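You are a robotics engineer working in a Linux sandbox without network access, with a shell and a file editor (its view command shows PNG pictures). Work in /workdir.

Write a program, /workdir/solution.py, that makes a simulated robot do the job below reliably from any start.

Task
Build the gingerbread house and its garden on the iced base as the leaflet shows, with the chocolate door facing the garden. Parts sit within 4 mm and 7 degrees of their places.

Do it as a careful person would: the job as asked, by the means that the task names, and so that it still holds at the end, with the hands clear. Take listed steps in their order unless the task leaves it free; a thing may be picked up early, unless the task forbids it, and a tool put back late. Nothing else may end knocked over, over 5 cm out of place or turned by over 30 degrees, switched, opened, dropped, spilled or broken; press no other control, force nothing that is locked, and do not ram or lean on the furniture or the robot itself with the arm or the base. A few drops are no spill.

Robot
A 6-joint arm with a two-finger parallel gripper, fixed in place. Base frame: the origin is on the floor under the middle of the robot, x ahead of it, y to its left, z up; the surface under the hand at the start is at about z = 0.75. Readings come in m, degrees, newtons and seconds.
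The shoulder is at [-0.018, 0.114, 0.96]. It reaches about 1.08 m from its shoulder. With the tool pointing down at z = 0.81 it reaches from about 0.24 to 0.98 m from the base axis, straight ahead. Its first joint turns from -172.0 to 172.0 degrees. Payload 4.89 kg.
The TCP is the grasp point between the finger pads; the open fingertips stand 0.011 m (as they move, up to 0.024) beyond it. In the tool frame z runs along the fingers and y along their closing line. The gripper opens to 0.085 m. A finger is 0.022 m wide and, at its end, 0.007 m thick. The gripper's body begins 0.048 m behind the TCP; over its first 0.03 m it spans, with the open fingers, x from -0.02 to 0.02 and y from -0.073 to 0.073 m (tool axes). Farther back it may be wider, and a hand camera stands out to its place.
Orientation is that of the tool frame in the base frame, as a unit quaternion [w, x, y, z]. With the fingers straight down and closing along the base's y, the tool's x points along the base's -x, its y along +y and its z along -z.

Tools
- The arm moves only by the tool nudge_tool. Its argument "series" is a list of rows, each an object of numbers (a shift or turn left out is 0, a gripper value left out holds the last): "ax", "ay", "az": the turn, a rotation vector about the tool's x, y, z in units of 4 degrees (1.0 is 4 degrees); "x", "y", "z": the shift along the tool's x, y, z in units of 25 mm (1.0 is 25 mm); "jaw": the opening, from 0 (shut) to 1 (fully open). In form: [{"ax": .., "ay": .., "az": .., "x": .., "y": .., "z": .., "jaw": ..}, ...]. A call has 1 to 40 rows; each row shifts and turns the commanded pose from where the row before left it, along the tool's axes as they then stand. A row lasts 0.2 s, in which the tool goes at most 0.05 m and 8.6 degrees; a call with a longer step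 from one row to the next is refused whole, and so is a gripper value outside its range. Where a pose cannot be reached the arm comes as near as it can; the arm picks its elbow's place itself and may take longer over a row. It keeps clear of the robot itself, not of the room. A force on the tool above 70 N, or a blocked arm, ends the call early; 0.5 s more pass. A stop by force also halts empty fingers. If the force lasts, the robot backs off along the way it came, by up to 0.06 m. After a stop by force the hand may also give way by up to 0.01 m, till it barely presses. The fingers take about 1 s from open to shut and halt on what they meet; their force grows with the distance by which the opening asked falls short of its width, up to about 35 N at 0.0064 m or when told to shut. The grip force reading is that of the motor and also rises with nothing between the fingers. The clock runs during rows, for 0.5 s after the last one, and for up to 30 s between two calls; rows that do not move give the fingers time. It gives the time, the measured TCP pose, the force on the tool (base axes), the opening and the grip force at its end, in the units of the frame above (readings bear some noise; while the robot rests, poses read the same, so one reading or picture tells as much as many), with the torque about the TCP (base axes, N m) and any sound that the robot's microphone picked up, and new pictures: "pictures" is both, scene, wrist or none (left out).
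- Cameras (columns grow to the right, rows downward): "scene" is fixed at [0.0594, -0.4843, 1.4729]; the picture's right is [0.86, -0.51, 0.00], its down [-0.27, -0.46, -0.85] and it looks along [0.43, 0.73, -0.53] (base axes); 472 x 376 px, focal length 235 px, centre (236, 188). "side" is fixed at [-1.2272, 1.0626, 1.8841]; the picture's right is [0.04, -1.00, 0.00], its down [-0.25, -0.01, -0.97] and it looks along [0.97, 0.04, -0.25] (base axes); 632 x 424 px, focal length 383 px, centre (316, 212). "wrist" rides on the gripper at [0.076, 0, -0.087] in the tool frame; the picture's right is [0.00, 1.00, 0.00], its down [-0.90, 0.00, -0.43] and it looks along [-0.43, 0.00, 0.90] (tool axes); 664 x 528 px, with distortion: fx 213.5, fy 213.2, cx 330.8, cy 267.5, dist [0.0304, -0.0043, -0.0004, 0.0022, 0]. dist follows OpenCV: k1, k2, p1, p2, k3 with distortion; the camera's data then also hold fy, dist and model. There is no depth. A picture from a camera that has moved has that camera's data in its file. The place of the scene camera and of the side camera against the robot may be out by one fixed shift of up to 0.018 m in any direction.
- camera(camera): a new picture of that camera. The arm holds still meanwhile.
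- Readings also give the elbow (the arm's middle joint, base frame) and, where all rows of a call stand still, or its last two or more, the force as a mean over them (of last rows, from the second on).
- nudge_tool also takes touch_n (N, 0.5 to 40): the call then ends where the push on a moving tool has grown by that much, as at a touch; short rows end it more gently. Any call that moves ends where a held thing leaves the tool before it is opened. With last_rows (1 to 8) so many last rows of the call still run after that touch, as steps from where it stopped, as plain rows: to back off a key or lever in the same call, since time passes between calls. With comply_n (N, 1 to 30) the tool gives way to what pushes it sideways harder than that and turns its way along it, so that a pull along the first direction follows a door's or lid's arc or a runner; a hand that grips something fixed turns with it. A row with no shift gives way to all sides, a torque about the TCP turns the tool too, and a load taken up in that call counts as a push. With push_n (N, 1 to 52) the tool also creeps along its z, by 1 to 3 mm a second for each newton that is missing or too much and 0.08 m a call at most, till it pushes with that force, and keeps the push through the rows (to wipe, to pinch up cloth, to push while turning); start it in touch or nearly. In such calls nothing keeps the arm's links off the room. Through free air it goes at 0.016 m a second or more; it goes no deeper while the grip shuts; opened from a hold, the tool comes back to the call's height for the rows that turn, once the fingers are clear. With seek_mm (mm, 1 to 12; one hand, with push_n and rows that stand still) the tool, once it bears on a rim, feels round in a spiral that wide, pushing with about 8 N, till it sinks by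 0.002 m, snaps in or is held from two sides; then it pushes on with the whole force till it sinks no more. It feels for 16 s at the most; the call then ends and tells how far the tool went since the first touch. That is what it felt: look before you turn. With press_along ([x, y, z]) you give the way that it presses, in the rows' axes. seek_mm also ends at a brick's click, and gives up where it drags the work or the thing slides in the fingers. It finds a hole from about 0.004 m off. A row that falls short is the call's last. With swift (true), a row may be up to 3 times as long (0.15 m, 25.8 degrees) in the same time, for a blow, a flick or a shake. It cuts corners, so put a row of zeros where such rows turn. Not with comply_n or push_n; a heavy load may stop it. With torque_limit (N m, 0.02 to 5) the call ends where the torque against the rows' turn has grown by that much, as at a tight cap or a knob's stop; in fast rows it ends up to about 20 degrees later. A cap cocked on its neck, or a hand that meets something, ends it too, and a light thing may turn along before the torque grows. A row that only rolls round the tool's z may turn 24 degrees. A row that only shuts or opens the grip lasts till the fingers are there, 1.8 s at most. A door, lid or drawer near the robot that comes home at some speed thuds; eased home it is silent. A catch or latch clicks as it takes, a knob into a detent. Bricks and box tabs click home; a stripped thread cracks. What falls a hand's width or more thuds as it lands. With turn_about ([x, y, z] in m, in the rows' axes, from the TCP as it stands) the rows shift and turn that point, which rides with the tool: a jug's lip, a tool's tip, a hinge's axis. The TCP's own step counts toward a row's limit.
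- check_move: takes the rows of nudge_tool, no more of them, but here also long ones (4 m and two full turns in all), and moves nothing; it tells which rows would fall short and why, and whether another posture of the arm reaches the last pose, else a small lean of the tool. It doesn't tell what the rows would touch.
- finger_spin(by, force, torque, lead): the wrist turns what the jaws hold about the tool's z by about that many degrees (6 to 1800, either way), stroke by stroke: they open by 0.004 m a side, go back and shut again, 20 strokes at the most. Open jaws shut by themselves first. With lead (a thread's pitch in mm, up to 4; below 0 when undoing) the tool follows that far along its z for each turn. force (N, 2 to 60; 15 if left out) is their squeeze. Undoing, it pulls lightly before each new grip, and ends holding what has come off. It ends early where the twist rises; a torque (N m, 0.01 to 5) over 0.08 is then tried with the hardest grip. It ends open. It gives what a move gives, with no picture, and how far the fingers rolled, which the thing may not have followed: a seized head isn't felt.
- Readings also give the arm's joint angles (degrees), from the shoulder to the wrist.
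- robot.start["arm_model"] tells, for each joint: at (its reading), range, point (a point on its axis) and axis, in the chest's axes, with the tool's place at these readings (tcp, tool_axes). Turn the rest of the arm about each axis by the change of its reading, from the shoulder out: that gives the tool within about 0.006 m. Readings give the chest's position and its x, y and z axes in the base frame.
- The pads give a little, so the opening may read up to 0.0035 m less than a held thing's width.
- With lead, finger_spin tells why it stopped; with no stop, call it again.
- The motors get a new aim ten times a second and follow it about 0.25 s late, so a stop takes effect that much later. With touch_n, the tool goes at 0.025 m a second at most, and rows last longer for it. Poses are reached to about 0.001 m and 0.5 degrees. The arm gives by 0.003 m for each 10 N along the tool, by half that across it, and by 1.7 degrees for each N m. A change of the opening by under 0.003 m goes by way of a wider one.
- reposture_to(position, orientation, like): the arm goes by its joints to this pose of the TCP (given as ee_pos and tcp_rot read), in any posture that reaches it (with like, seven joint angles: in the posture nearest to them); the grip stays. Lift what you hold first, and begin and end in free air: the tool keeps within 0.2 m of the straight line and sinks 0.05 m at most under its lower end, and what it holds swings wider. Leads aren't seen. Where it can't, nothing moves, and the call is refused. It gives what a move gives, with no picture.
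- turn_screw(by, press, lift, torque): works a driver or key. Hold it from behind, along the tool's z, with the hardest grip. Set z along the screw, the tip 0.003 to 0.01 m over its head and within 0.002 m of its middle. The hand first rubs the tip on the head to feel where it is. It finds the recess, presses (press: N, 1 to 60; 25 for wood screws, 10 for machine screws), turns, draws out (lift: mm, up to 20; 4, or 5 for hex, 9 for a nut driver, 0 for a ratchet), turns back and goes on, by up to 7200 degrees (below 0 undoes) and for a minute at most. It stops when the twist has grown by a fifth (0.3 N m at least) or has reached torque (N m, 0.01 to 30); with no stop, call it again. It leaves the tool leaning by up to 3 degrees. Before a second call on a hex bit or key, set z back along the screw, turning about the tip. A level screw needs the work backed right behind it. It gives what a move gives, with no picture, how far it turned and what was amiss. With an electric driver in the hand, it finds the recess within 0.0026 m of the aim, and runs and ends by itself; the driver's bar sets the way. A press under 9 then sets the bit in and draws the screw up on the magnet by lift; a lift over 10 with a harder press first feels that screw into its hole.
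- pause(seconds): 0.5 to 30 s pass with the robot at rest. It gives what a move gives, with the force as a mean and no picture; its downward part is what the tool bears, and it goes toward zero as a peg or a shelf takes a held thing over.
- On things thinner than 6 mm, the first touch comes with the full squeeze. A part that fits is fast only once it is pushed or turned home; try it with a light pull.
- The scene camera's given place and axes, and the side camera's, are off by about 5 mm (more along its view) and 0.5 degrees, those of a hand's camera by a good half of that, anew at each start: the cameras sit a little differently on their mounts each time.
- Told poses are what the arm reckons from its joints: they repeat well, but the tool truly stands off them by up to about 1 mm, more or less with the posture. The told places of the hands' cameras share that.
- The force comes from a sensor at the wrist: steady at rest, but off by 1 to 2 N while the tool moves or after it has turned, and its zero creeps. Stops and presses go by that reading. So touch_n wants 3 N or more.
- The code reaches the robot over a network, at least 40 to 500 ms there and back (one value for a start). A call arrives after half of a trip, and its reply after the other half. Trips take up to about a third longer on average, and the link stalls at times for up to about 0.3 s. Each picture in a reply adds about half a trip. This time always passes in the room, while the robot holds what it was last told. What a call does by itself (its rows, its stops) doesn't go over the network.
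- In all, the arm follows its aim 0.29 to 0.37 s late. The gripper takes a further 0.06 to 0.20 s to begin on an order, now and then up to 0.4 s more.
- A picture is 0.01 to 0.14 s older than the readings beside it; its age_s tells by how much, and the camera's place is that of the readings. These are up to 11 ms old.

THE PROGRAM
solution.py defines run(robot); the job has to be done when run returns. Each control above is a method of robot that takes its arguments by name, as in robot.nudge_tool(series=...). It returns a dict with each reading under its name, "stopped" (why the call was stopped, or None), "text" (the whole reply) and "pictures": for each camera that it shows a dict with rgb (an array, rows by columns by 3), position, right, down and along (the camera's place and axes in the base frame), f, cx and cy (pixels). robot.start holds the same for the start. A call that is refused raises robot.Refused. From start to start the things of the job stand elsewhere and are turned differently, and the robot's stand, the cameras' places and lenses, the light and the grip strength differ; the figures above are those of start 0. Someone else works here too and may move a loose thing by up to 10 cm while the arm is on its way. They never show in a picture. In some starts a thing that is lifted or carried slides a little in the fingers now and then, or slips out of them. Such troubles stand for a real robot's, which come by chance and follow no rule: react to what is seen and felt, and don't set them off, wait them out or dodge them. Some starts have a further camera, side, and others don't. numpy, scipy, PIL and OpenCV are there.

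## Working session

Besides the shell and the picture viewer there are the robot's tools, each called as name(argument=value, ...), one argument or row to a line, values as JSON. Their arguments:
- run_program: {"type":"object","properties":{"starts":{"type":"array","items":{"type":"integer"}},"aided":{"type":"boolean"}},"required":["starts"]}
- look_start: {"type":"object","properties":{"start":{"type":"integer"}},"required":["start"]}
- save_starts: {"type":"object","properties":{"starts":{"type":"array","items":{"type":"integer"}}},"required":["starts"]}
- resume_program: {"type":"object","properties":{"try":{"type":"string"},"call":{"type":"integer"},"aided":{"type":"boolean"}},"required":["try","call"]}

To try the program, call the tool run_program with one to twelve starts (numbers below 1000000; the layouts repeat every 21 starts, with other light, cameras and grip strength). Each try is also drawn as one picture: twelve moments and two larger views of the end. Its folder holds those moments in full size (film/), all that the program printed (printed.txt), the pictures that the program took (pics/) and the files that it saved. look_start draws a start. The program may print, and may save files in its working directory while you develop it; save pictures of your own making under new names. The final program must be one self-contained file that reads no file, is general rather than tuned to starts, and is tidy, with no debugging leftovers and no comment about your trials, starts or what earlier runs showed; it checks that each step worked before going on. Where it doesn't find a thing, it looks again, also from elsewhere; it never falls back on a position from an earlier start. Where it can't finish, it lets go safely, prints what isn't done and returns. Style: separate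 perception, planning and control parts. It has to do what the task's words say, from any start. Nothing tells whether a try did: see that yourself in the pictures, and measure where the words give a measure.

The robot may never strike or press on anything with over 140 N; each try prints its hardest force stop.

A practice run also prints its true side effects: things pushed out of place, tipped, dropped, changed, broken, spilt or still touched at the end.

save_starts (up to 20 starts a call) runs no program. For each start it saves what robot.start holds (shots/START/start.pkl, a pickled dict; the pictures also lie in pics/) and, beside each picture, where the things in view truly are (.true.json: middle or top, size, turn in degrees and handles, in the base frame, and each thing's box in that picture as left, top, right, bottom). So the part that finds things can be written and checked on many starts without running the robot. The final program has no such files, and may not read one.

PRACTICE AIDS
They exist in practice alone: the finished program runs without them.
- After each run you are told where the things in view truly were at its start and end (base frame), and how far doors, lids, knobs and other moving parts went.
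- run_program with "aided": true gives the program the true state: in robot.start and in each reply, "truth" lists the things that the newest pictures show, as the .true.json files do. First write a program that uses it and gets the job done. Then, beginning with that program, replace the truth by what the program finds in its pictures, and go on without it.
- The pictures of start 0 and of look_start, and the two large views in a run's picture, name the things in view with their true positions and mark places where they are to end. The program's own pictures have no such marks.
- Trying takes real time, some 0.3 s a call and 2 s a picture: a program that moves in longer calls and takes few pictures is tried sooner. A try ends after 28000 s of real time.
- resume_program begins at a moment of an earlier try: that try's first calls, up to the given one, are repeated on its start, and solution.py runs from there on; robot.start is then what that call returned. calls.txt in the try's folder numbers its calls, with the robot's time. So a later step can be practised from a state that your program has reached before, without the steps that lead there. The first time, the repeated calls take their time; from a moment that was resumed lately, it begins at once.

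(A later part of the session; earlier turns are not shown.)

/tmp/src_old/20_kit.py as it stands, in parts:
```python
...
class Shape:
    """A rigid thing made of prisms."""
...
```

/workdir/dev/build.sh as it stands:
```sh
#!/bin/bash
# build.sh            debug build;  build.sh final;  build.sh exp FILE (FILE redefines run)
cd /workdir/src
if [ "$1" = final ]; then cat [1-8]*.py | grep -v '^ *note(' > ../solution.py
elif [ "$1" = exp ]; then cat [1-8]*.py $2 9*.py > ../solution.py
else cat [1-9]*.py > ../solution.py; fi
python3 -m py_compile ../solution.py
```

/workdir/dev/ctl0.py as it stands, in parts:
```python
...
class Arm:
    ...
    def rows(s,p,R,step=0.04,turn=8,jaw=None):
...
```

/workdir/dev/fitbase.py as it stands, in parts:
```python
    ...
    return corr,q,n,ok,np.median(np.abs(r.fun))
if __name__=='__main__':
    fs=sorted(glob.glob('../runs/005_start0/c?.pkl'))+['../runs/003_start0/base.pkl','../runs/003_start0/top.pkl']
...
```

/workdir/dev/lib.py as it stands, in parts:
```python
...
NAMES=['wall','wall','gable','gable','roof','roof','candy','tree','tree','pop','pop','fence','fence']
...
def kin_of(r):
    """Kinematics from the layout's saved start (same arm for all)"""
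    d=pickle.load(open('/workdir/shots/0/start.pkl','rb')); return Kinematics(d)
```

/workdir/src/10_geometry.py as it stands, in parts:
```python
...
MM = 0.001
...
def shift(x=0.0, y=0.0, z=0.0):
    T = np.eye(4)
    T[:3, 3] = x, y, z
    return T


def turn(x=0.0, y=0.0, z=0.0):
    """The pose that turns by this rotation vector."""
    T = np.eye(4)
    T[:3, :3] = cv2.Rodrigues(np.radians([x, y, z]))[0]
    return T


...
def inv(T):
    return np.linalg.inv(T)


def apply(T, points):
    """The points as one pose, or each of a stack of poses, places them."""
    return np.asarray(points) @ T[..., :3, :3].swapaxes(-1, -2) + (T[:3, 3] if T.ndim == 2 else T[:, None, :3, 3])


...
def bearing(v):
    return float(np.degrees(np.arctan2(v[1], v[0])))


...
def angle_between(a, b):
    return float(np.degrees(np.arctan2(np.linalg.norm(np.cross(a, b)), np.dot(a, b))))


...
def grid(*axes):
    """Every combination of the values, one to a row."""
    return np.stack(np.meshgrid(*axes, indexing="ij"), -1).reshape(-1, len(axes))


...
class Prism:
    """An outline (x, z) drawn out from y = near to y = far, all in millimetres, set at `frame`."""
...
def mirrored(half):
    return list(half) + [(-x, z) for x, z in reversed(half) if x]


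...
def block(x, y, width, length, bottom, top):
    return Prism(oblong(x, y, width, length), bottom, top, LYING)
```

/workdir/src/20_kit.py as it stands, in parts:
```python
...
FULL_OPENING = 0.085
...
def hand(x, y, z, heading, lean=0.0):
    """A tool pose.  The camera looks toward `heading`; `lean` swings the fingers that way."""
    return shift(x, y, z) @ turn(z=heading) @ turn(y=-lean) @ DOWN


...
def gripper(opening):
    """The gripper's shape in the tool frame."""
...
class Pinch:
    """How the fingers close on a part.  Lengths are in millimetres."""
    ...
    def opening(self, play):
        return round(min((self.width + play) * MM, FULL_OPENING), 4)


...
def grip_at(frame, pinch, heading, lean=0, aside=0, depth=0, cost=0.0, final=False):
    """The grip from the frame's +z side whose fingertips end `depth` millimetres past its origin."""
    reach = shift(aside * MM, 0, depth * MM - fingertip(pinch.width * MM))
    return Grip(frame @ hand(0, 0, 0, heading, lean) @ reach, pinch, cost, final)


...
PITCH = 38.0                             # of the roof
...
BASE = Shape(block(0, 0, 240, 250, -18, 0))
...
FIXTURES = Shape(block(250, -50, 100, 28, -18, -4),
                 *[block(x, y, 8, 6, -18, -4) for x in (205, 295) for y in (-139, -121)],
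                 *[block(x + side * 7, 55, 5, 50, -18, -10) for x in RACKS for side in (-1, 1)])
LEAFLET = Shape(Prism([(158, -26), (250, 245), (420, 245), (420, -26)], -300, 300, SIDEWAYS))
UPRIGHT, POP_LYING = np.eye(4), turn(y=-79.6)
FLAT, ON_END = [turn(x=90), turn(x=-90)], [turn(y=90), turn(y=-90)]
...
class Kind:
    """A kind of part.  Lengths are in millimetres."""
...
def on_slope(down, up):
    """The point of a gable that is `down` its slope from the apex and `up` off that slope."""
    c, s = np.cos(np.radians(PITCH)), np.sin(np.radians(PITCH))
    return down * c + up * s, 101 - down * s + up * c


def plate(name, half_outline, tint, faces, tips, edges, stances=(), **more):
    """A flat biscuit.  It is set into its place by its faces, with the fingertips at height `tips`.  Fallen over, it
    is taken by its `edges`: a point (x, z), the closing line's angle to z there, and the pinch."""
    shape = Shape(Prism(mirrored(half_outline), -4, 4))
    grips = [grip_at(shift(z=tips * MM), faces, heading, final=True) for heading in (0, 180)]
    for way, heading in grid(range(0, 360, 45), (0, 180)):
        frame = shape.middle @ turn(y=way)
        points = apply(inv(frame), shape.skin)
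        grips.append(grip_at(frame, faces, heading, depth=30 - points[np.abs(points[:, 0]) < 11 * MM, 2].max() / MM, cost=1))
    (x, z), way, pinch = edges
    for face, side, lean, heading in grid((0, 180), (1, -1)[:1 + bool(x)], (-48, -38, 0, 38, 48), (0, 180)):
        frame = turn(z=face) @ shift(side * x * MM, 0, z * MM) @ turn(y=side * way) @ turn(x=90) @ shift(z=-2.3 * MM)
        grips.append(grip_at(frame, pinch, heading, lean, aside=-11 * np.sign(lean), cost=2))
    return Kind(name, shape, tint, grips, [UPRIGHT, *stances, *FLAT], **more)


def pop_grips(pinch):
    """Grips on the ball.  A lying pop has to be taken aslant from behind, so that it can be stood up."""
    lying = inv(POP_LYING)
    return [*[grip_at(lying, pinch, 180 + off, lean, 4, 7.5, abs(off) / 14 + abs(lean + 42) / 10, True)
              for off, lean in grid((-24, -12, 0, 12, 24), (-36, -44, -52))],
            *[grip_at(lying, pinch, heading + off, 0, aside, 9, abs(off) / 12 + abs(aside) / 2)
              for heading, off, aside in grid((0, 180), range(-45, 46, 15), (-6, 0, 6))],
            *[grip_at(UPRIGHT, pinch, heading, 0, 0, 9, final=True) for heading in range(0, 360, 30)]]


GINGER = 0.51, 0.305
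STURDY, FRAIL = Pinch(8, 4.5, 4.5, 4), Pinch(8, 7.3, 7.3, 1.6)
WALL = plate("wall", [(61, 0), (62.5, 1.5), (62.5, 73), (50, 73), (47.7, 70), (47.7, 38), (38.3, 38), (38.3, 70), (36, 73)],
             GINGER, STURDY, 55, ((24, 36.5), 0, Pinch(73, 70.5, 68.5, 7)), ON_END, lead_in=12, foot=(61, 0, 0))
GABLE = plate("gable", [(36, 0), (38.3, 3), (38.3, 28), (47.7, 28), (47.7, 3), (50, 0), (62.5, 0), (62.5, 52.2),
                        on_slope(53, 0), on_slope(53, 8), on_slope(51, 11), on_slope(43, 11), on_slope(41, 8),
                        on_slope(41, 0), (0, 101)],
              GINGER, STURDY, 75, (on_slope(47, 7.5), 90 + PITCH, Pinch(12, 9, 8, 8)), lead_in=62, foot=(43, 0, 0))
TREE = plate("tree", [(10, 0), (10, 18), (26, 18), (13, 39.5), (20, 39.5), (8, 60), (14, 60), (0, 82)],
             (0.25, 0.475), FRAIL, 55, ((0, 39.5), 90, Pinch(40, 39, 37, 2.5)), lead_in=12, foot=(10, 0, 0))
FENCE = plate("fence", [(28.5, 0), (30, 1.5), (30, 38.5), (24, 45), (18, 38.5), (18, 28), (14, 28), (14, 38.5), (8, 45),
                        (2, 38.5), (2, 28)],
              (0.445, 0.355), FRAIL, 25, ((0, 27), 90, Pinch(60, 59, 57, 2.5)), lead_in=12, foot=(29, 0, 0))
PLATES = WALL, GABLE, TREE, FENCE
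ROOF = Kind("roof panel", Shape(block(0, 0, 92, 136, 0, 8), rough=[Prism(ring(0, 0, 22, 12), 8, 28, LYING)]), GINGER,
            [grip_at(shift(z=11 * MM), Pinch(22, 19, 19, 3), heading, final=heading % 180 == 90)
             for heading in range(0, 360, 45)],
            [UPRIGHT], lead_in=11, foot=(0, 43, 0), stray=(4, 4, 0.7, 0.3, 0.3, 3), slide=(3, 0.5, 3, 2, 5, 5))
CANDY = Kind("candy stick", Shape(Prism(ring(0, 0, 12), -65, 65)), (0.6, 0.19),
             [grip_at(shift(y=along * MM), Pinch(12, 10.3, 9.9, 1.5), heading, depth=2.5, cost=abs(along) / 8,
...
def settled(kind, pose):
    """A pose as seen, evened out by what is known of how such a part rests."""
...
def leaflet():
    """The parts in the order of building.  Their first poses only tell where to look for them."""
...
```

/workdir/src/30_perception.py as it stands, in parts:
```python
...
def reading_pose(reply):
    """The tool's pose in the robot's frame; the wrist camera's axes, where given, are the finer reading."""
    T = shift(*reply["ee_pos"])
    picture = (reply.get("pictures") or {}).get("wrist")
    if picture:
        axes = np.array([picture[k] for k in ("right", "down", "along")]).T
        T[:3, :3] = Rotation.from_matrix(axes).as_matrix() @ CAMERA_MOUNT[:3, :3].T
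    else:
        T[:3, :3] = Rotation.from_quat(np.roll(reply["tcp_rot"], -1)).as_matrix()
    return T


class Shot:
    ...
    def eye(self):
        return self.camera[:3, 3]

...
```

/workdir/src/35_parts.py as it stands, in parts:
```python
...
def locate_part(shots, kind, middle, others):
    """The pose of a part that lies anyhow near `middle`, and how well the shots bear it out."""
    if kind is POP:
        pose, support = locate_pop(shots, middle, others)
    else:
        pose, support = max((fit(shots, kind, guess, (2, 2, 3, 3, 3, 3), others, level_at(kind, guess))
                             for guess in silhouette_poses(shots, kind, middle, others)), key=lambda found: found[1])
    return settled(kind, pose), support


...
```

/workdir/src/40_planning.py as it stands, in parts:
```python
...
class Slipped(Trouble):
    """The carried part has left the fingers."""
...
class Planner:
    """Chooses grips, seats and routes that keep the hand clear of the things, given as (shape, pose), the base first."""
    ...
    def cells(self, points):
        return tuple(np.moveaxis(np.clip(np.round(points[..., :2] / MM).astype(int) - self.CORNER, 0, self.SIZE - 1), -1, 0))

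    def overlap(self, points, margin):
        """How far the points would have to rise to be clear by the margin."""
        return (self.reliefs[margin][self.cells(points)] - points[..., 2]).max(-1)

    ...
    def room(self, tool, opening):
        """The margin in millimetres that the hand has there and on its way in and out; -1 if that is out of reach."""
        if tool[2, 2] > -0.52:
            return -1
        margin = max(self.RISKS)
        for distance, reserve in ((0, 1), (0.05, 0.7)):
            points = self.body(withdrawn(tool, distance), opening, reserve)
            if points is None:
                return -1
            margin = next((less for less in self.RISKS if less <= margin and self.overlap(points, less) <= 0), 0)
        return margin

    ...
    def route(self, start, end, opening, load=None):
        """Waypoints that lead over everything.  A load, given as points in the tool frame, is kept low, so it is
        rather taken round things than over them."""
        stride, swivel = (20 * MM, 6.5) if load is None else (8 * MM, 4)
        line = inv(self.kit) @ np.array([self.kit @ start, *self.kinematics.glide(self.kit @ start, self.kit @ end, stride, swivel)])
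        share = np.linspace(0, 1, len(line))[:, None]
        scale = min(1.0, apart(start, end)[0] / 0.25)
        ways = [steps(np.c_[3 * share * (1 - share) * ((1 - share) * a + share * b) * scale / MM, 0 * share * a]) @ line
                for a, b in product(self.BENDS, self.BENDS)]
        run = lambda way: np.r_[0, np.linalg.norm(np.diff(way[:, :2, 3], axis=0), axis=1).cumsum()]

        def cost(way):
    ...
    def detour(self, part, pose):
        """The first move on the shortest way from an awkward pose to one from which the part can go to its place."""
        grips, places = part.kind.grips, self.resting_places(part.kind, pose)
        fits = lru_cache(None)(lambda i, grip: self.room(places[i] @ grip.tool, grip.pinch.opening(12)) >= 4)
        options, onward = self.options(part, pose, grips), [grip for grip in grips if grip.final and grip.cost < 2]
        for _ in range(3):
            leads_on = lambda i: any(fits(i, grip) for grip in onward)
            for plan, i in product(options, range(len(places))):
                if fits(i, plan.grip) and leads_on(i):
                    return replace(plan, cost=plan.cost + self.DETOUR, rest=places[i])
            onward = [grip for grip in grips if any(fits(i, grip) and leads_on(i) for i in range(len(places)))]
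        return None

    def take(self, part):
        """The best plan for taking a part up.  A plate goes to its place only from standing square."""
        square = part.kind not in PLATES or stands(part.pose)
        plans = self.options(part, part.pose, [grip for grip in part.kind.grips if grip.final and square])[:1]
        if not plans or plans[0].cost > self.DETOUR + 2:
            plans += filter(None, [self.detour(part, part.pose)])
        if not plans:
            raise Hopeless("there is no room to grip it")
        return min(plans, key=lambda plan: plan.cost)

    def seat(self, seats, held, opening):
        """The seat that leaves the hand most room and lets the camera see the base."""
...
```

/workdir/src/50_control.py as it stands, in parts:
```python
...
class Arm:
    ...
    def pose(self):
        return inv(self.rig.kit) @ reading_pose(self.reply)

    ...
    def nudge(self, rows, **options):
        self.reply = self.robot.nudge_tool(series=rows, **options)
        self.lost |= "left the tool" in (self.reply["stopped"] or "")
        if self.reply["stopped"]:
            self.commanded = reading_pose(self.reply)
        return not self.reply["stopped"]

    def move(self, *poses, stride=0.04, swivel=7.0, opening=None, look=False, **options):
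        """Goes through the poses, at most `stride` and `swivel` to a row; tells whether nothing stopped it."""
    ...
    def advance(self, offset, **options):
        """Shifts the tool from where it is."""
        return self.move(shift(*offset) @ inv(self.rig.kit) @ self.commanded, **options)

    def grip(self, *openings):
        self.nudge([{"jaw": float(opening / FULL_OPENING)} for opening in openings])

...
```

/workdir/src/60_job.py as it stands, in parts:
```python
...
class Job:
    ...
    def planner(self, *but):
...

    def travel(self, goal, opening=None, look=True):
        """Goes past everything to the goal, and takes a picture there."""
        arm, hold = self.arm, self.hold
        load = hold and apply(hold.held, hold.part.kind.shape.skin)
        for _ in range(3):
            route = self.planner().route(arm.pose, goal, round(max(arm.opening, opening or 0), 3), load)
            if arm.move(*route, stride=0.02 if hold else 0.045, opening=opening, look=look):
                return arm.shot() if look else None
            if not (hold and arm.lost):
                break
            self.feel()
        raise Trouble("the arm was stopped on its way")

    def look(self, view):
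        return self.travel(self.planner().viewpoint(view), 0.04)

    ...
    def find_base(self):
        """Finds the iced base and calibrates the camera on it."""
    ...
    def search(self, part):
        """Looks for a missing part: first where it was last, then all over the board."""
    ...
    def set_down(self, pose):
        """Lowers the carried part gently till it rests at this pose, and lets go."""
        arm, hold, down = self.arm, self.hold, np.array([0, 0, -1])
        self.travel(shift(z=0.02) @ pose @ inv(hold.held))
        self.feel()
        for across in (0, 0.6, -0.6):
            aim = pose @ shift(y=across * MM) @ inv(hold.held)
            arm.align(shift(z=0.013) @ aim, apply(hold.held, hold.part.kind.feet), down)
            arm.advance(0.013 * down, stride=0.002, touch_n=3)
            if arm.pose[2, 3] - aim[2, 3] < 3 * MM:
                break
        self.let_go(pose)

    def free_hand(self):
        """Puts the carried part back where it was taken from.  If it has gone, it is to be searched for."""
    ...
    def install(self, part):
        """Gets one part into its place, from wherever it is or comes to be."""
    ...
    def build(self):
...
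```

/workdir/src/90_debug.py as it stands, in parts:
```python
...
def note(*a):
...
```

View /tmp/a.png

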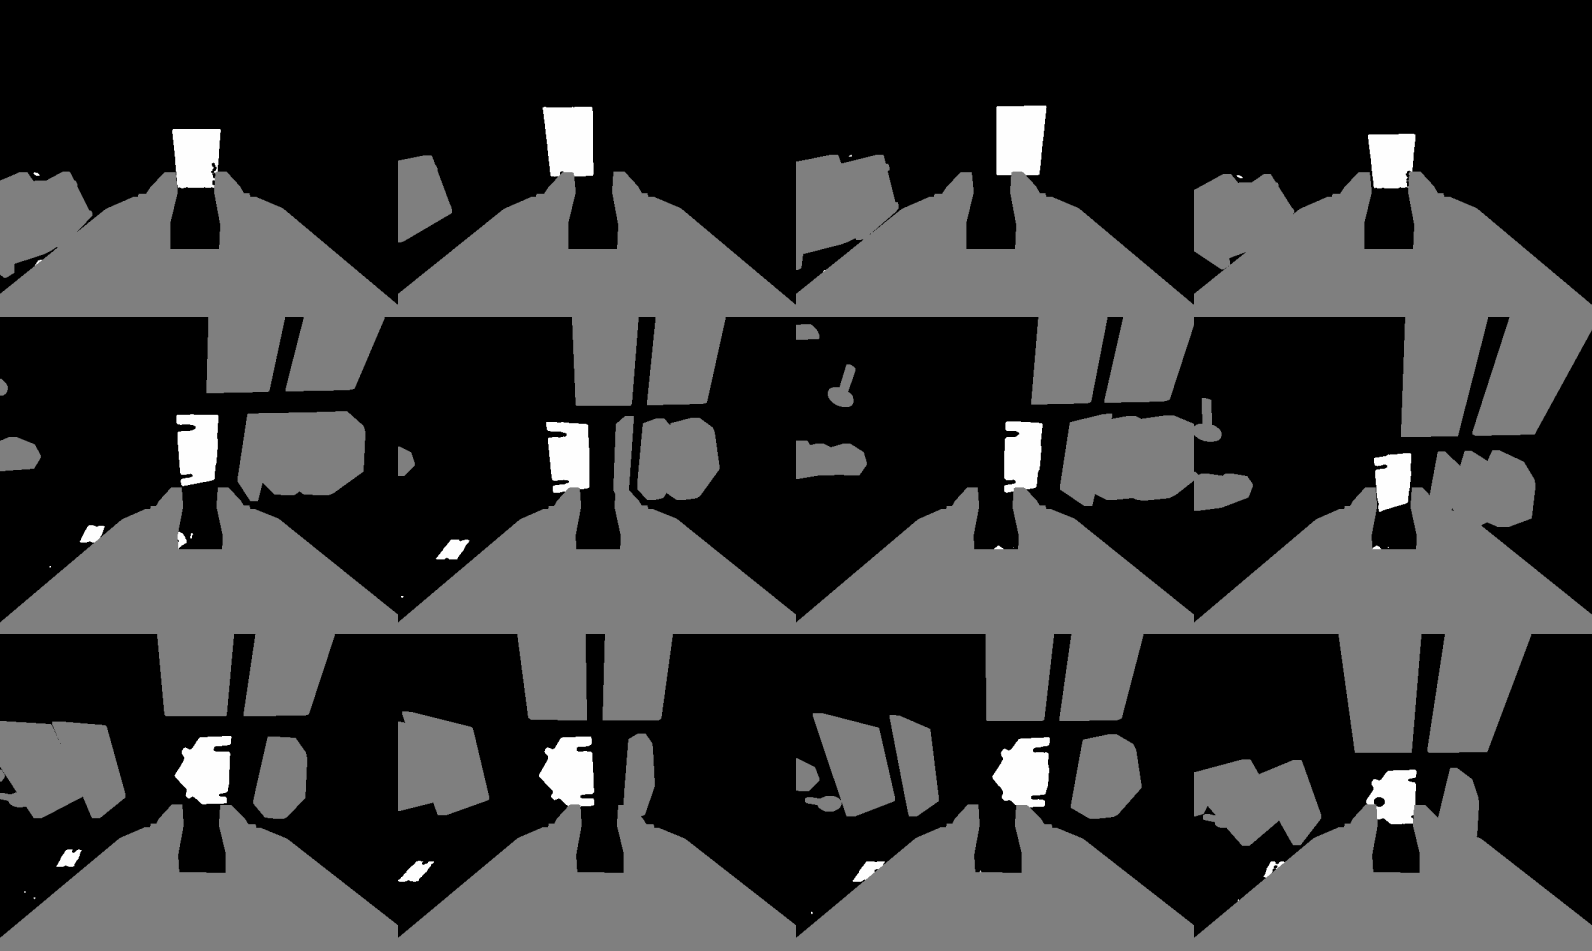

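```bash
cd /workdir && python3 - <<'E'
p='/workdir/src/20_kit.py'; s=open(p).read()
a=s.index("def plate("); b=s.index("def pop_grips")
s=s[:a]+'''def plate(name, half_outline, tint, faces, tips, edges, stances=(), **more):
    """A flat biscuit.  It is set into its place by its faces, with the fingertips at height `tips`.  Fallen over, it
    is taken by its `edges`, each given as a point (x, z), the closing line's angle to z there, and the pinch."""
    shape = Shape(Prism(mirrored(half_outline), -4, 4))
    grips = [grip_at(shift(z=tips * MM), faces, heading, final=True) for heading in (0, 180)]
    for way, depth, heading in grid(range(0, 360, 30), (30, 20), (0, 180)):
        frame = shape.middle @ turn(y=way)
        points = apply(inv(frame), shape.skin)
        rim = points[np.abs(points[:, 0]) < 11 * MM, 2].max() / MM
        grips.append(grip_at(frame, faces, heading, depth=depth - rim, cost=7 - depth / 5))
    for rank, ((x, z), way, pinch) in enumerate(edges):
        for face, side, lean, bite, heading in grid((0, 180), (1, -1)[:1 + bool(x)], (-48, -38, 0, 38, 48), (6.3, 4.8, 3.3), (0, 180)):
            if bite > 4 or not lean:
                frame = turn(z=face) @ shift(side * x * MM, 0, z * MM) @ turn(y=side * way) @ turn(x=90) @ shift(z=(4 - bite) * MM)
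                grips.append(grip_at(frame, pinch, heading, lean, -11 * np.sign(lean), cost=1 + rank + 4 * (6.3 - bite)))
    return Kind(name, shape, tint, grips, [UPRIGHT, *stances, *FLAT], **more)


'''+s[b:]
a=s.index("WALL = plate("); b=s.index("PLATES =")
s=s[:a]+'''WALL = plate("wall", [(61, 0), (62.5, 1.5), (62.5, 73), (50, 73), (47.7, 70), (47.7, 38), (38.3, 38), (38.3, 70), (36, 73)],
             GINGER, STURDY, 55, [((x, 36.5), 0, Pinch(73, 70.5, 68.5, 7)) for x in (24, 0, 56)], ON_END,
             lead_in=12, foot=(61, 0, 0))
GABLE = plate("gable", [(36, 0), (38.3, 3), (38.3, 28), (47.7, 28), (47.7, 3), (50, 0), (62.5, 0), (62.5, 52.2),
                        on_slope(53.6, 0), on_slope(53.6, 8), on_slope(51, 11), on_slope(43, 11), on_slope(40.4, 8),
                        on_slope(40.4, 0), (0, 101)],
              GINGER, STURDY, 75, [(on_slope(47, 7.5), 90 + PITCH, Pinch(13.3, 10, 9, 8))], lead_in=62, foot=(43, 0, 0))
TREE = plate("tree", [(10, 0), (10, 18), (26, 18), (13, 39.5), (20, 39.5), (8, 60), (14, 60), (0, 82)],
             (0.25, 0.475), FRAIL, 55,
             [((0, z), 90, Pinch(width, width - 1, width - 3, 2.5)) for z, width in ((39.5, 40), (60, 28), (18, 52))],
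             lead_in=12, foot=(10, 0, 0))
FENCE = plate("fence", [(28.5, 0), (30, 1.5), (30, 38.5), (24, 45), (18, 38.5), (18, 28), (14, 28), (14, 38.5), (8, 45),
                        (2, 38.5), (2, 28)],
              (0.445, 0.355), FRAIL, 25,
              [((0, 27), 90, Pinch(60, 59, 57, 2.5)), ((0, 14), 90, Pinch(60, 59, 57, 2.5)),
               *[((x, 22.5), 0, Pinch(45, 44, 42, 2.5)) for x in (0, 16)]], lead_in=12, foot=(29, 0, 0))
'''+s[b:]
s=s.replace("block(x + side * 7, 55, 5, 50, -18, -10)","block(x + side * 7, 55, 5, 50, -18, -7)")
open(p,'w').write(s)
p='/workdir/src/35_parts.py'; s=open(p).read()
s=s.replace("guess, (2, 2, 3, 3, 3, 3)","guess, (2.5, 2.5, 5, 4, 4, 3)")
open(p,'w').write(s)
p='/workdir/src/40_planning.py'; s=open(p).read()
s=s.replace('''        if tool[2, 2] > -0.52:
            return -1
''','''        if tool[2, 2] > -0.52:
            return -1
        if self.overlap(apply(tool, gripper(opening).skin), 1) > 0:
            return 0
''')
s=s.replace("(8 * MM, 4)","(14 * MM, 5)")
s=s.replace('''            onward = [grip for grip in grips if any(fits(i, grip) and leads_on(i) for i in range(len(places)))]''','''            onward = [grip for grip in grips if grip.cost < 2 and any(fits(i, grip) and leads_on(i) for i in range(len(places)))]''')
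open(p,'w').write(s)
p='/workdir/src/60_job.py'; s=open(p).read()
s=s.replace("shift(z=0.013) @ aim","shift(z=0.015) @ aim").replace("arm.advance(0.013 * down","arm.advance(0.015 * down").replace("stride=0.02 if hold","stride=0.025 if hold")
open(p,'w').write(s)
E
cat > dev/drop.py <<'E'
from lib import *
from scipy.optimize import minimize
from multiprocessing import Pool
KIT=lambda rng: shift(rng.uniform(0.46,0.68),0.258,0.776)@turn(z=-45)
kin=kin_of(None)
def scene(i,rng):
    parts=leaflet()
    for p in parts[:i]: p.pose=p.seats[0]; p.missing=False
    for p,(x,y) in zip(parts[9:11],((0.165,-0.09),(0.16,0.11))):
        if p.missing: p.pose=shift(x,y,-0.006)@turn(z=rng.uniform(-60,60))@POP_LYING; p.missing=False
    return parts
def things(parts,*but): return [(BASE,np.eye(4)),(FIXTURES,np.eye(4))]+[(p.kind.shape,p.pose) for p in parts if p not in but]
def fallen(i,seed):
    rng=np.random.default_rng(seed); parts=scene(i,rng); p=parts[i]; kit=KIT(rng); P=Planner(kin,kit,things(parts,p))
    plan=P.take(p); held=inv(plan.grip.tool); seat=P.seat(p.seats,held,0.015)
    rt=P.route(shift(z=.015)@p.pose@plan.grip.tool,shift(z=.01)@seat@shift(z=(p.kind.lead_in+5)*MM)@inv(held),0.008,apply(held,p.kind.shape.skin))
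    H=np.maximum(P.floor,P.reliefs[1]-0.5*MM); H=cv2.morphologyEx(H,cv2.MORPH_CLOSE,np.ones((4,4),np.uint8))-0.2*MM
    skin=p.kind.shape.skin; gap=lambda T:(H[P.cells(apply(T,skin))]-apply(T,skin)[:,2]).max()
    k=rng.integers(1,len(rt)-2); T=rt[k]@held; v=(rt[k+1]-rt[k])[:3,3]
    T=shift(*rng.normal(0,0.006,2),0)@T@turn(z=rng.normal(0,6)); T=shift(z=gap(T))@T
    side=np.sign(v@T[:3,1])*(1 if rng.random()<0.8 else -1)
    piv=lambda a: T@shift(y=side*4*MM)@turn(x=-side*a)@shift(y=-side*4*MM)
    a=0
    while a<120 and (a<6 or gap(piv(a+1))<0.8*MM): a+=1
    T=piv(a); c=shift(*apply(T,skin.mean(0)))
    if a>55 or T[2,3]>0.02:
        at=lambda w:c@turn(w[0],w[1],0)@inv(c)@T
        best=minimize(lambda w:gap(at(w)),[0,0],method='Nelder-Mead',options=dict(initial_simplex=[[0,0],[4,0],[0,4]],xatol=.1,fatol=1e-5)).x
        T=at(best)
    T=shift(z=gap(T)-0.4*MM)@T
    p.pose=settled(p.kind,T); return parts,p,P
def test(a):
    i,seed=a; parts,p,P=fallen(i,seed); first=p.pose; chain=[]; t=time.time()
    try:
        for _ in range(5):
            plan=P.take(p); chain.append('%d:%.0f'%(p.kind.grips.index(plan.grip),plan.cost))
            if plan.rest is None: break
            g=plan.grip.tool; P.route(shift(z=.015)@p.pose@g,shift(z=.02)@plan.rest@g,plan.grip.pinch.opening(0),apply(inv(g),p.kind.shape.skin))
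            p.pose=plan.rest
        else: chain.append('LOOP')
    except (Trouble,Hopeless) as e: chain.append('FAIL '+str(e))
    return i,seed,np.round((first@p.kind.shape.middle)[:3,3]*1000).astype(int).tolist(),round(angle_between(first[:3,2],[0,0,1])),round(bearing(first[:3,0])),chain,round(time.time()-t,1)
if __name__=='__main__':
    cv2.setNumThreads(1)
    idx=[int(x) for x in sys.argv[1].split(',')]; n=int(sys.argv[2])
    with Pool(os.cpu_count()) as pool: R=pool.map(test,[(i,s) for i in idx for s in range(n)],1)
    for i in idx:
        rs=[r for r in R if r[0]==i]; bad=[r for r in rs if r[5][-1][0] in 'FL']
        print(NAMES[i],i,'fail',len(bad),'of',len(rs),'moves',np.bincount([len(r[5]) for r in rs if r not in bad]),'tmax',max(r[6] for r in rs),'risky',sum(float(r[5][0].split(':')[1])>30 for r in rs if r not in bad))
        for r in (rs if len(sys.argv)>3 else bad): print('   ',*r[1:])
E
nproc; cd dev; time OMP_NUM_THREADS=1 OPENBLAS_NUM_THREADS=1 python3 drop.py 0,1,2,3,7,8,11,12 12
```

```text
2
Still running in the background as job /tmp/bash_jobs.1000/cbdb359bda11 (pid 5506).
```

```bash
cat /tmp/bash_jobs.1000/cbdb359bda11/stdout /tmp/bash_jobs.1000/cbdb359bda11/stderr; cat /tmp/bash_jobs.1000/cbdb359bda11/rc; ps aux | grep drop.py | head
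```

```text
2
wall 0 fail 12 of 12 moves [] tmax 69.3 risky 0
    0 [-87, 61, 4] 90 98 ['FAIL there is no room to grip it'] 60.7
    1 [58, 43, 4] 90 87 ['FAIL there is no room to grip it'] 65.6
    2 [19, 53, 4] 90 88 ['FAIL there is no room to grip it'] 64.3
    3 [49, 33, 4] 90 78 ['FAIL there is no room to grip it'] 69.3
    4 [61, 38, 4] 90 86 ['FAIL there is no room to grip it'] 67.5
    5 [38, 44, 4] 90 87 ['FAIL there is no room to grip it'] 67.5
    6 [23, 49, 4] 90 96 ['FAIL there is no room to grip it'] 63.2
    7 [-31, 36, 4] 90 90 ['FAIL there is no room to grip it'] 62.9
    8 [17, 40, 4] 90 84 ['FAIL there is no room to grip it'] 56.6
    9 [-43, 41, 4] 90 93 ['FAIL there is no room to grip it'] 59.6
    10 [-66, 44, 4] 90 95 ['FAIL there is no room to grip it'] 53.5
    11 [36, 44, 4] 90 93 ['FAIL there is no room to grip it'] 53.2
wall 1 fail 8 of 12 moves [ 0  0  4] tmax 49.7 risky 0
    1 [-62, 44, 4] 90 87 ['FAIL there is no room to grip it'] 45.4
    3 [-55, 32, 4] 90 78 ['FAIL there is no room to grip it'] 45.9
    4 [-40, 38, 4] 90 86 ['FAIL there is no room to grip it'] 48.1
    5 [-78, 44, 4] 90 87 ['FAIL there is no room to grip it'] 49.7
    7 [-151, 37, 0] 96 90 ['FAIL there is no room to grip it'] 45.0
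    9 [-159, 41, 0] 95 93 ['FAIL there is no room to grip it'] 42.2
    10 [-172, 45, -4] 90 95 ['FAIL there is no room to grip it'] 36.3
    11 [-79, 44, 4] 90 93 ['FAIL there is no room to grip it'] 43.5
gable 2 fail 0 of 12 moves [ 0  0  5  7] tmax 3.3 risky 0
gable 3 fail 0 of 12 moves [  0   0  12] tmax 1.4 risky 0
tree 7 fail 0 of 12 moves [  0   0  12] tmax 1.0 risky 0
tree 8 fail 1 of 12 moves [  0   0  11] tmax 3.3 risky 0
    7 [116, -24, 4] 90 166 ['FAIL there is no room to grip it'] 3.3
fence 11 fail 0 of 12 moves [ 0  0  4  8] tmax 25.6 risky 0
fence 12 fail 0 of 12 moves [ 0  0  8  4] tmax 20.2 risky 1

real	12m4.171s
user	23m49.819s
sys	0m2.340s
0
agent     5638  0.0  0.0   4320  2624 ?        S    09:54   0:00 grep drop.py
```

```bash
cd /workdir && python3 - <<'E'
p='/workdir/src/20_kit.py'; s=open(p).read()
s=s.replace("grid(range(0, 360, 30), (30, 20), (0, 180))","grid(np.arange(0, 360, 22.5), (30, 20), (0, 180))")
open(p,'w').write(s)
p='/workdir/src/40_planning.py'; s=open(p).read()
a=s.index("        for _ in range(3):\n            leads_on"); b=s.index("    def take(")
s=s[:a]+'''        for _ in range(3):
            useful = [i for i in range(len(places)) if any(fits(i, grip) for grip in onward)]
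            for plan, i in product(options, useful):
                if fits(i, plan.grip):
                    return replace(plan, cost=plan.cost + self.DETOUR, rest=places[i])
            onward = [grip for grip in grips if grip.cost < 2 and any(fits(i, grip) for i in useful)]
        return None

'''+s[b:]
open(p,'w').write(s)
E
cd dev; time OMP_NUM_THREADS=1 OPENBLAS_NUM_THREADS=1 timeout 550 python3 drop.py 0,1 12 v
```

```text
wall 0 fail 0 of 12 moves [  0   0   0  12] tmax 6.5 risky 0
    0 [-87, 61, 4] 90 98 ['125:13', '58:14', '0:1'] 5.3
    1 [58, 43, 4] 90 87 ['125:13', '58:14', '0:1'] 4.9
    2 [19, 53, 4] 90 88 ['125:13', '58:14', '0:1'] 5.4
    3 [49, 33, 4] 90 78 ['115:13', '10:13', '0:1'] 5.9
    4 [61, 38, 4] 90 86 ['125:13', '58:14', '0:1'] 5.0
    5 [38, 44, 4] 90 87 ['125:13', '58:14', '0:1'] 4.8
    6 [23, 49, 4] 90 96 ['125:13', '58:14', '0:1'] 4.6
    7 [-31, 36, 4] 90 90 ['80:13', '58:14', '0:1'] 5.3
    8 [17, 40, 4] 90 84 ['129:13', '58:14', '0:1'] 5.2
    9 [-43, 41, 4] 90 93 ['80:13', '58:13', '0:1'] 5.6
    10 [-66, 44, 4] 90 95 ['80:13', '58:14', '0:1'] 5.9
    11 [36, 44, 4] 90 93 ['129:13', '58:14', '0:1'] 6.5
wall 1 fail 0 of 12 moves [ 0  0  4  8] tmax 7.5 risky 0
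    0 [-190, 57, 18] 16 98 ['0:12', '0:1'] 1.9
    1 [-62, 44, 4] 90 87 ['125:13', '58:14', '0:1'] 5.8
    2 [-123, 55, 32] 6 88 ['0:12', '0:1'] 1.5
    3 [-55, 32, 4] 90 78 ['129:13', '58:14', '0:1'] 5.7
    4 [-40, 38, 4] 90 86 ['125:13', '58:14', '0:1'] 7.5
    5 [-78, 44, 4] 90 87 ['125:13', '58:14', '0:1'] 5.8
    6 [-129, 45, 18] 6 96 ['0:12', '0:1'] 1.4
    7 [-151, 37, 0] 96 90 ['80:13', '58:14', '0:1'] 7.1
    8 [-122, 43, 17] 27 84 ['0:12', '0:1'] 1.3
    9 [-159, 41, 0] 95 93 ['102:13', '59:14', '0:1'] 4.9
    10 [-172, 45, -4] 90 95 ['84:20', '58:14', '0:1'] 7.5
    11 [-79, 44, 4] 90 93 ['125:13', '58:14', '0:1'] 5.8
real	1m6.658s
user	2m9.769s
sys	0m0.865s
```

```bash
cd /workdir && cat > dev/exp_drop.py <<'E'

_ONLY, _DROP = __ONLY__, __DROP__
def run(robot):
    job = Job(robot); arm = job.arm
    rng = np.random.default_rng(int(np.asarray(robot.start['pictures']['wrist']['rgb'], np.int64).sum()))
    todo = set(_DROP); travel = job.travel
    def faulty(goal, opening=None, look=True):
        hold = job.hold
        if hold and job.parts.index(hold.part) in todo:
            todo.discard(job.parts.index(hold.part))
            route = job.planner().route(arm.pose, goal, round(arm.opening, 3), apply(hold.held, hold.part.kind.shape.skin))
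            k = int(rng.integers(2, len(route) - 2)); nudge = arm.nudge
            def opened(rows, **o):
                if len(rows) > 3: rows[max(0, len(rows) - 6)]['jaw'] = (hold.grip.pinch.width + 3.2) * MM / FULL_OPENING
                return nudge(rows, **o)
            if k > 5: arm.move(*route[:k - 3], stride=0.025)
            arm.nudge = opened; arm.move(*route[max(k - 3, 0) * (k > 5):k + 1], stride=0.025); arm.nudge = nudge
            note("DROPPED at", k, "of", len(route)); arm.lost = True; raise Slipped("dropped")
        return travel(goal, opening, look)
    job.travel = faulty
    job.find_base()
    for part in job.parts:
        if part.missing: job.search(part)
    for i in _ONLY:
        part = job.parts[i]; note("=====", part.kind.name)
        try: job.install(part)
        except (Trouble, Hopeless) as e:
            note("FAILED", e); print("failed", i, e)
            if job.hold: job.free_hand()
            if i < 6: break
    job.look(hand(0, -0.1, 0.17, 90, 10))
E
cat > dev/drop.sh <<'E'
#!/bin/bash
sed "s/__ONLY__/$1/; s/__DROP__/$2/" /workdir/dev/exp_drop.py > /tmp/exp.py; /workdir/dev/build.sh exp /tmp/exp.py
E
chmod +x dev/drop.sh; dev/drop.sh "[0,1,2]" "[0,2]"
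```

```text
(no output)
```

run_program(
  starts=[104,100,103],
  aided=true,
)

```text
start 104: the program crashed; ended at 467 s after 197 calls; force stops 0; side effects: none; picture: runs/024_start104/film.png
truly, at the start (base frame, m): gingerbread wall middle [0.339, 0.46, 0.794], turned -135.0 degrees; door gable middle [0.271, 0.528, 0.808], turned -135.0 degrees; roof panel middle [0.212, 0.354, 0.772], turned 135.0 degrees; biscuit tree middle [0.594, 0.205, 0.799], turned -135.0 degrees; biscuit fence middle [0.661, 0.138, 0.78], turned -135.0 degrees; cake pop middle [0.523, 0.118, 0.766], turned 165.0 degrees; gingerbread wall middle [0.308, 0.491, 0.794], turned -135.0 degrees; plain gable middle [0.237, 0.562, 0.808], turned -135.0 degrees; roof panel middle [0.124, 0.442, 0.772], turned 135.0 degrees; biscuit tree middle [0.626, 0.173, 0.799], turned -135.0 degrees; biscuit fence middle [0.693, 0.106, 0.78], turned -135.0 degrees; cake pop middle [0.351, 0.103, 0.763], turned 87.0 degrees; candy stick middle [0.513, 0.025, 0.77], turned 45.0 degrees; iced base middle [0.428, 0.293, 0.767], turned -45.0 degrees; grey pastry board middle [0.414, 0.279, 0.761], turned -45.0 degrees; gingerbread leaflet middle [0.595, 0.547, 0.883], turned -50.0 degrees
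truly, at the end (base frame, m): gingerbread wall middle [0.486, 0.291, 0.801], turned 45.0 degrees; door gable middle [0.561, -0.025, 0.778], turned -168.0 degrees; roof panel middle [0.212, 0.354, 0.772], turned 135.0 degrees; biscuit tree middle [0.594, 0.205, 0.799], turned -135.0 degrees; biscuit fence middle [0.661, 0.138, 0.78], turned -135.0 degrees; cake pop middle [0.524, 0.117, 0.766], turned 165.0 degrees; gingerbread wall middle [0.425, 0.352, 0.801], turned -135.0 degrees; plain gable middle [0.237, 0.562, 0.808], turned -135.0 degrees; roof panel middle [0.124, 0.442, 0.772], turned 135.0 degrees; biscuit tree middle [0.626, 0.173, 0.799], turned -135.0 degrees; biscuit fence middle [0.693, 0.106, 0.78], turned -135.0 degrees; cake pop middle [0.351, 0.097, 0.763], turned 90.0 degrees; candy stick middle [0.513, 0.022, 0.779], turned 108.0 degrees; grey pastry board middle [0.414, 0.279, 0.761], turned -45.0 degrees; iced base middle [0.428, 0.293, 0.767], turned -45.0 degrees
failed 2 it would not go into its place
Traceback (most recent call last):
  File "solution.py", line 1678, in run
    try: _run(spy)
         ~~~~^^^^^
  File "solution.py", line 1639, in run
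    job.look(hand(0, -0.1, 0.17, 90, 10))
    ~~~~~~~~^^^^^^^^^^^^^^^^^^^^^^^^^^^^^
  File "solution.py", line 1373, in look
    return self.travel(self.planner().viewpoint(view), 0.04)
           ~~~~~~~~~~~^^^^^^^^^^^^^^^^^^^^^^^^^^^^^^^^^^^^^^
  File "solution.py", line 1627, in faulty
    return travel(goal, opening, look)
  File "solution.py", line 1364, in travel
    route = self.planner().route(arm.pose, goal, round(max(arm.opening, opening or 0), 3), load)
  File "solution.py", line 1159, in route
    raise Trouble("there is no way there")
<run_path>.Trouble: there is no way there

start 100: the program ran to its end; ended at 529 s after 160 calls; force stops 0; side effects: none; picture: runs/024_start100/film.png
truly, at the start (base frame, m): gingerbread wall middle [0.516, 0.495, 0.794], turned -135.0 degrees; door gable middle [0.448, 0.563, 0.808], turned -135.0 degrees; roof panel middle [0.389, 0.389, 0.772], turned 135.0 degrees; biscuit tree middle [0.771, 0.24, 0.799], turned -135.0 degrees; biscuit fence middle [0.838, 0.173, 0.78], turned -135.0 degrees; cake pop middle [0.67, 0.181, 0.766], turned 6.0 degrees; gingerbread wall middle [0.484, 0.527, 0.794], turned -135.0 degrees; plain gable middle [0.414, 0.598, 0.808], turned -135.0 degrees; roof panel middle [0.301, 0.477, 0.772], turned 135.0 degrees; biscuit tree middle [0.803, 0.209, 0.799], turned -135.0 degrees; biscuit fence middle [0.87, 0.141, 0.78], turned -135.0 degrees; cake pop middle [0.563, 0.125, 0.765], turned 79.0 degrees; candy stick middle [0.689, 0.06, 0.77], turned 45.0 degrees; iced base middle [0.605, 0.329, 0.767], turned -45.0 degrees; grey pastry board middle [0.59, 0.315, 0.761], turned -45.0 degrees
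truly, at the end (base frame, m): gingerbread wall middle [0.549, 0.504, 0.771], turned 41.0 degrees; door gable middle [0.448, 0.563, 0.808], turned -135.0 degrees; roof panel middle [0.389, 0.389, 0.772], turned 135.0 degrees; biscuit tree middle [0.723, 0.192, 0.777], turned 45.0 degrees; biscuit fence middle [0.838, 0.173, 0.78], turned -135.0 degrees; cake pop middle [0.67, 0.181, 0.766], turned 6.0 degrees; gingerbread wall middle [0.518, 0.56, 0.794], turned -135.0 degrees; plain gable middle [0.414, 0.598, 0.808], turned -135.0 degrees; roof panel middle [0.301, 0.477, 0.772], turned 135.0 degrees; biscuit tree middle [0.803, 0.209, 0.799], turned -135.0 degrees; biscuit fence middle [0.87, 0.141, 0.78], turned -135.0 degrees; cake pop middle [0.563, 0.125, 0.765], turned 79.0 degrees; candy stick middle [0.689, 0.06, 0.77], turned 45.0 degrees; iced base middle [0.605, 0.329, 0.767], turned -45.0 degrees; grey pastry board middle [0.59, 0.315, 0.761], turned -45.0 degrees; gingerbread leaflet middle [0.802, 0.577, 0.883], turned -48.0 degrees
failed 0 there is no room to grip it

start 103: the program ran to its end; ended at 393 s after 168 calls; force stops 0; side effects: none; picture: runs/024_start103/film.png
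truly, at the start (base frame, m): gingerbread wall middle [0.445, 0.424, 0.794], turned -135.0 degrees; door gable middle [0.377, 0.492, 0.808], turned -135.0 degrees; roof panel middle [0.318, 0.318, 0.772], turned 135.0 degrees; biscuit tree middle [0.7, 0.17, 0.799], turned -135.0 degrees; biscuit fence middle [0.767, 0.103, 0.78], turned -135.0 degrees; cake pop middle [0.594, 0.088, 0.766], turned -123.0 degrees; gingerbread wall middle [0.414, 0.456, 0.794], turned -135.0 degrees; plain gable middle [0.343, 0.527, 0.808], turned -135.0 degrees; roof panel middle [0.23, 0.407, 0.772], turned 135.0 degrees; biscuit tree middle [0.732, 0.138, 0.799], turned -135.0 degrees; biscuit fence middle [0.799, 0.071, 0.78], turned -135.0 degrees; cake pop middle [0.537, 0.018, 0.766], turned -174.0 degrees; candy stick middle [0.619, -0.011, 0.77], turned 45.0 degrees
truly, at the end (base frame, m): gingerbread wall middle [0.592, 0.256, 0.801], turned -135.0 degrees; door gable middle [0.531, 0.254, 0.826], turned -45.0 degrees; roof panel middle [0.318, 0.318, 0.772], turned 135.0 degrees; biscuit tree middle [0.7, 0.17, 0.799], turned -135.0 degrees; biscuit fence middle [0.767, 0.103, 0.78], turned -135.0 degrees; cake pop middle [0.594, 0.088, 0.766], turned -123.0 degrees; gingerbread wall middle [0.531, 0.316, 0.801], turned -135.0 degrees; plain gable middle [0.343, 0.527, 0.808], turned -135.0 degrees; roof panel middle [0.23, 0.407, 0.772], turned 135.0 degrees; biscuit tree middle [0.732, 0.138, 0.799], turned -135.0 degrees; biscuit fence middle [0.799, 0.071, 0.78], turned -135.0 degrees; cake pop middle [0.537, 0.018, 0.766], turned -174.0 degrees; candy stick middle [0.619, -0.011, 0.77], turned 45.0 degrees; iced base middle [0.534, 0.258, 0.767], turned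 -45.0 degrees; grey pastry board middle [0.52, 0.244, 0.761], turned -45.0 degrees; gingerbread leaflet middle [0.741, 0.473, 0.883], turned -37.0 degrees
```

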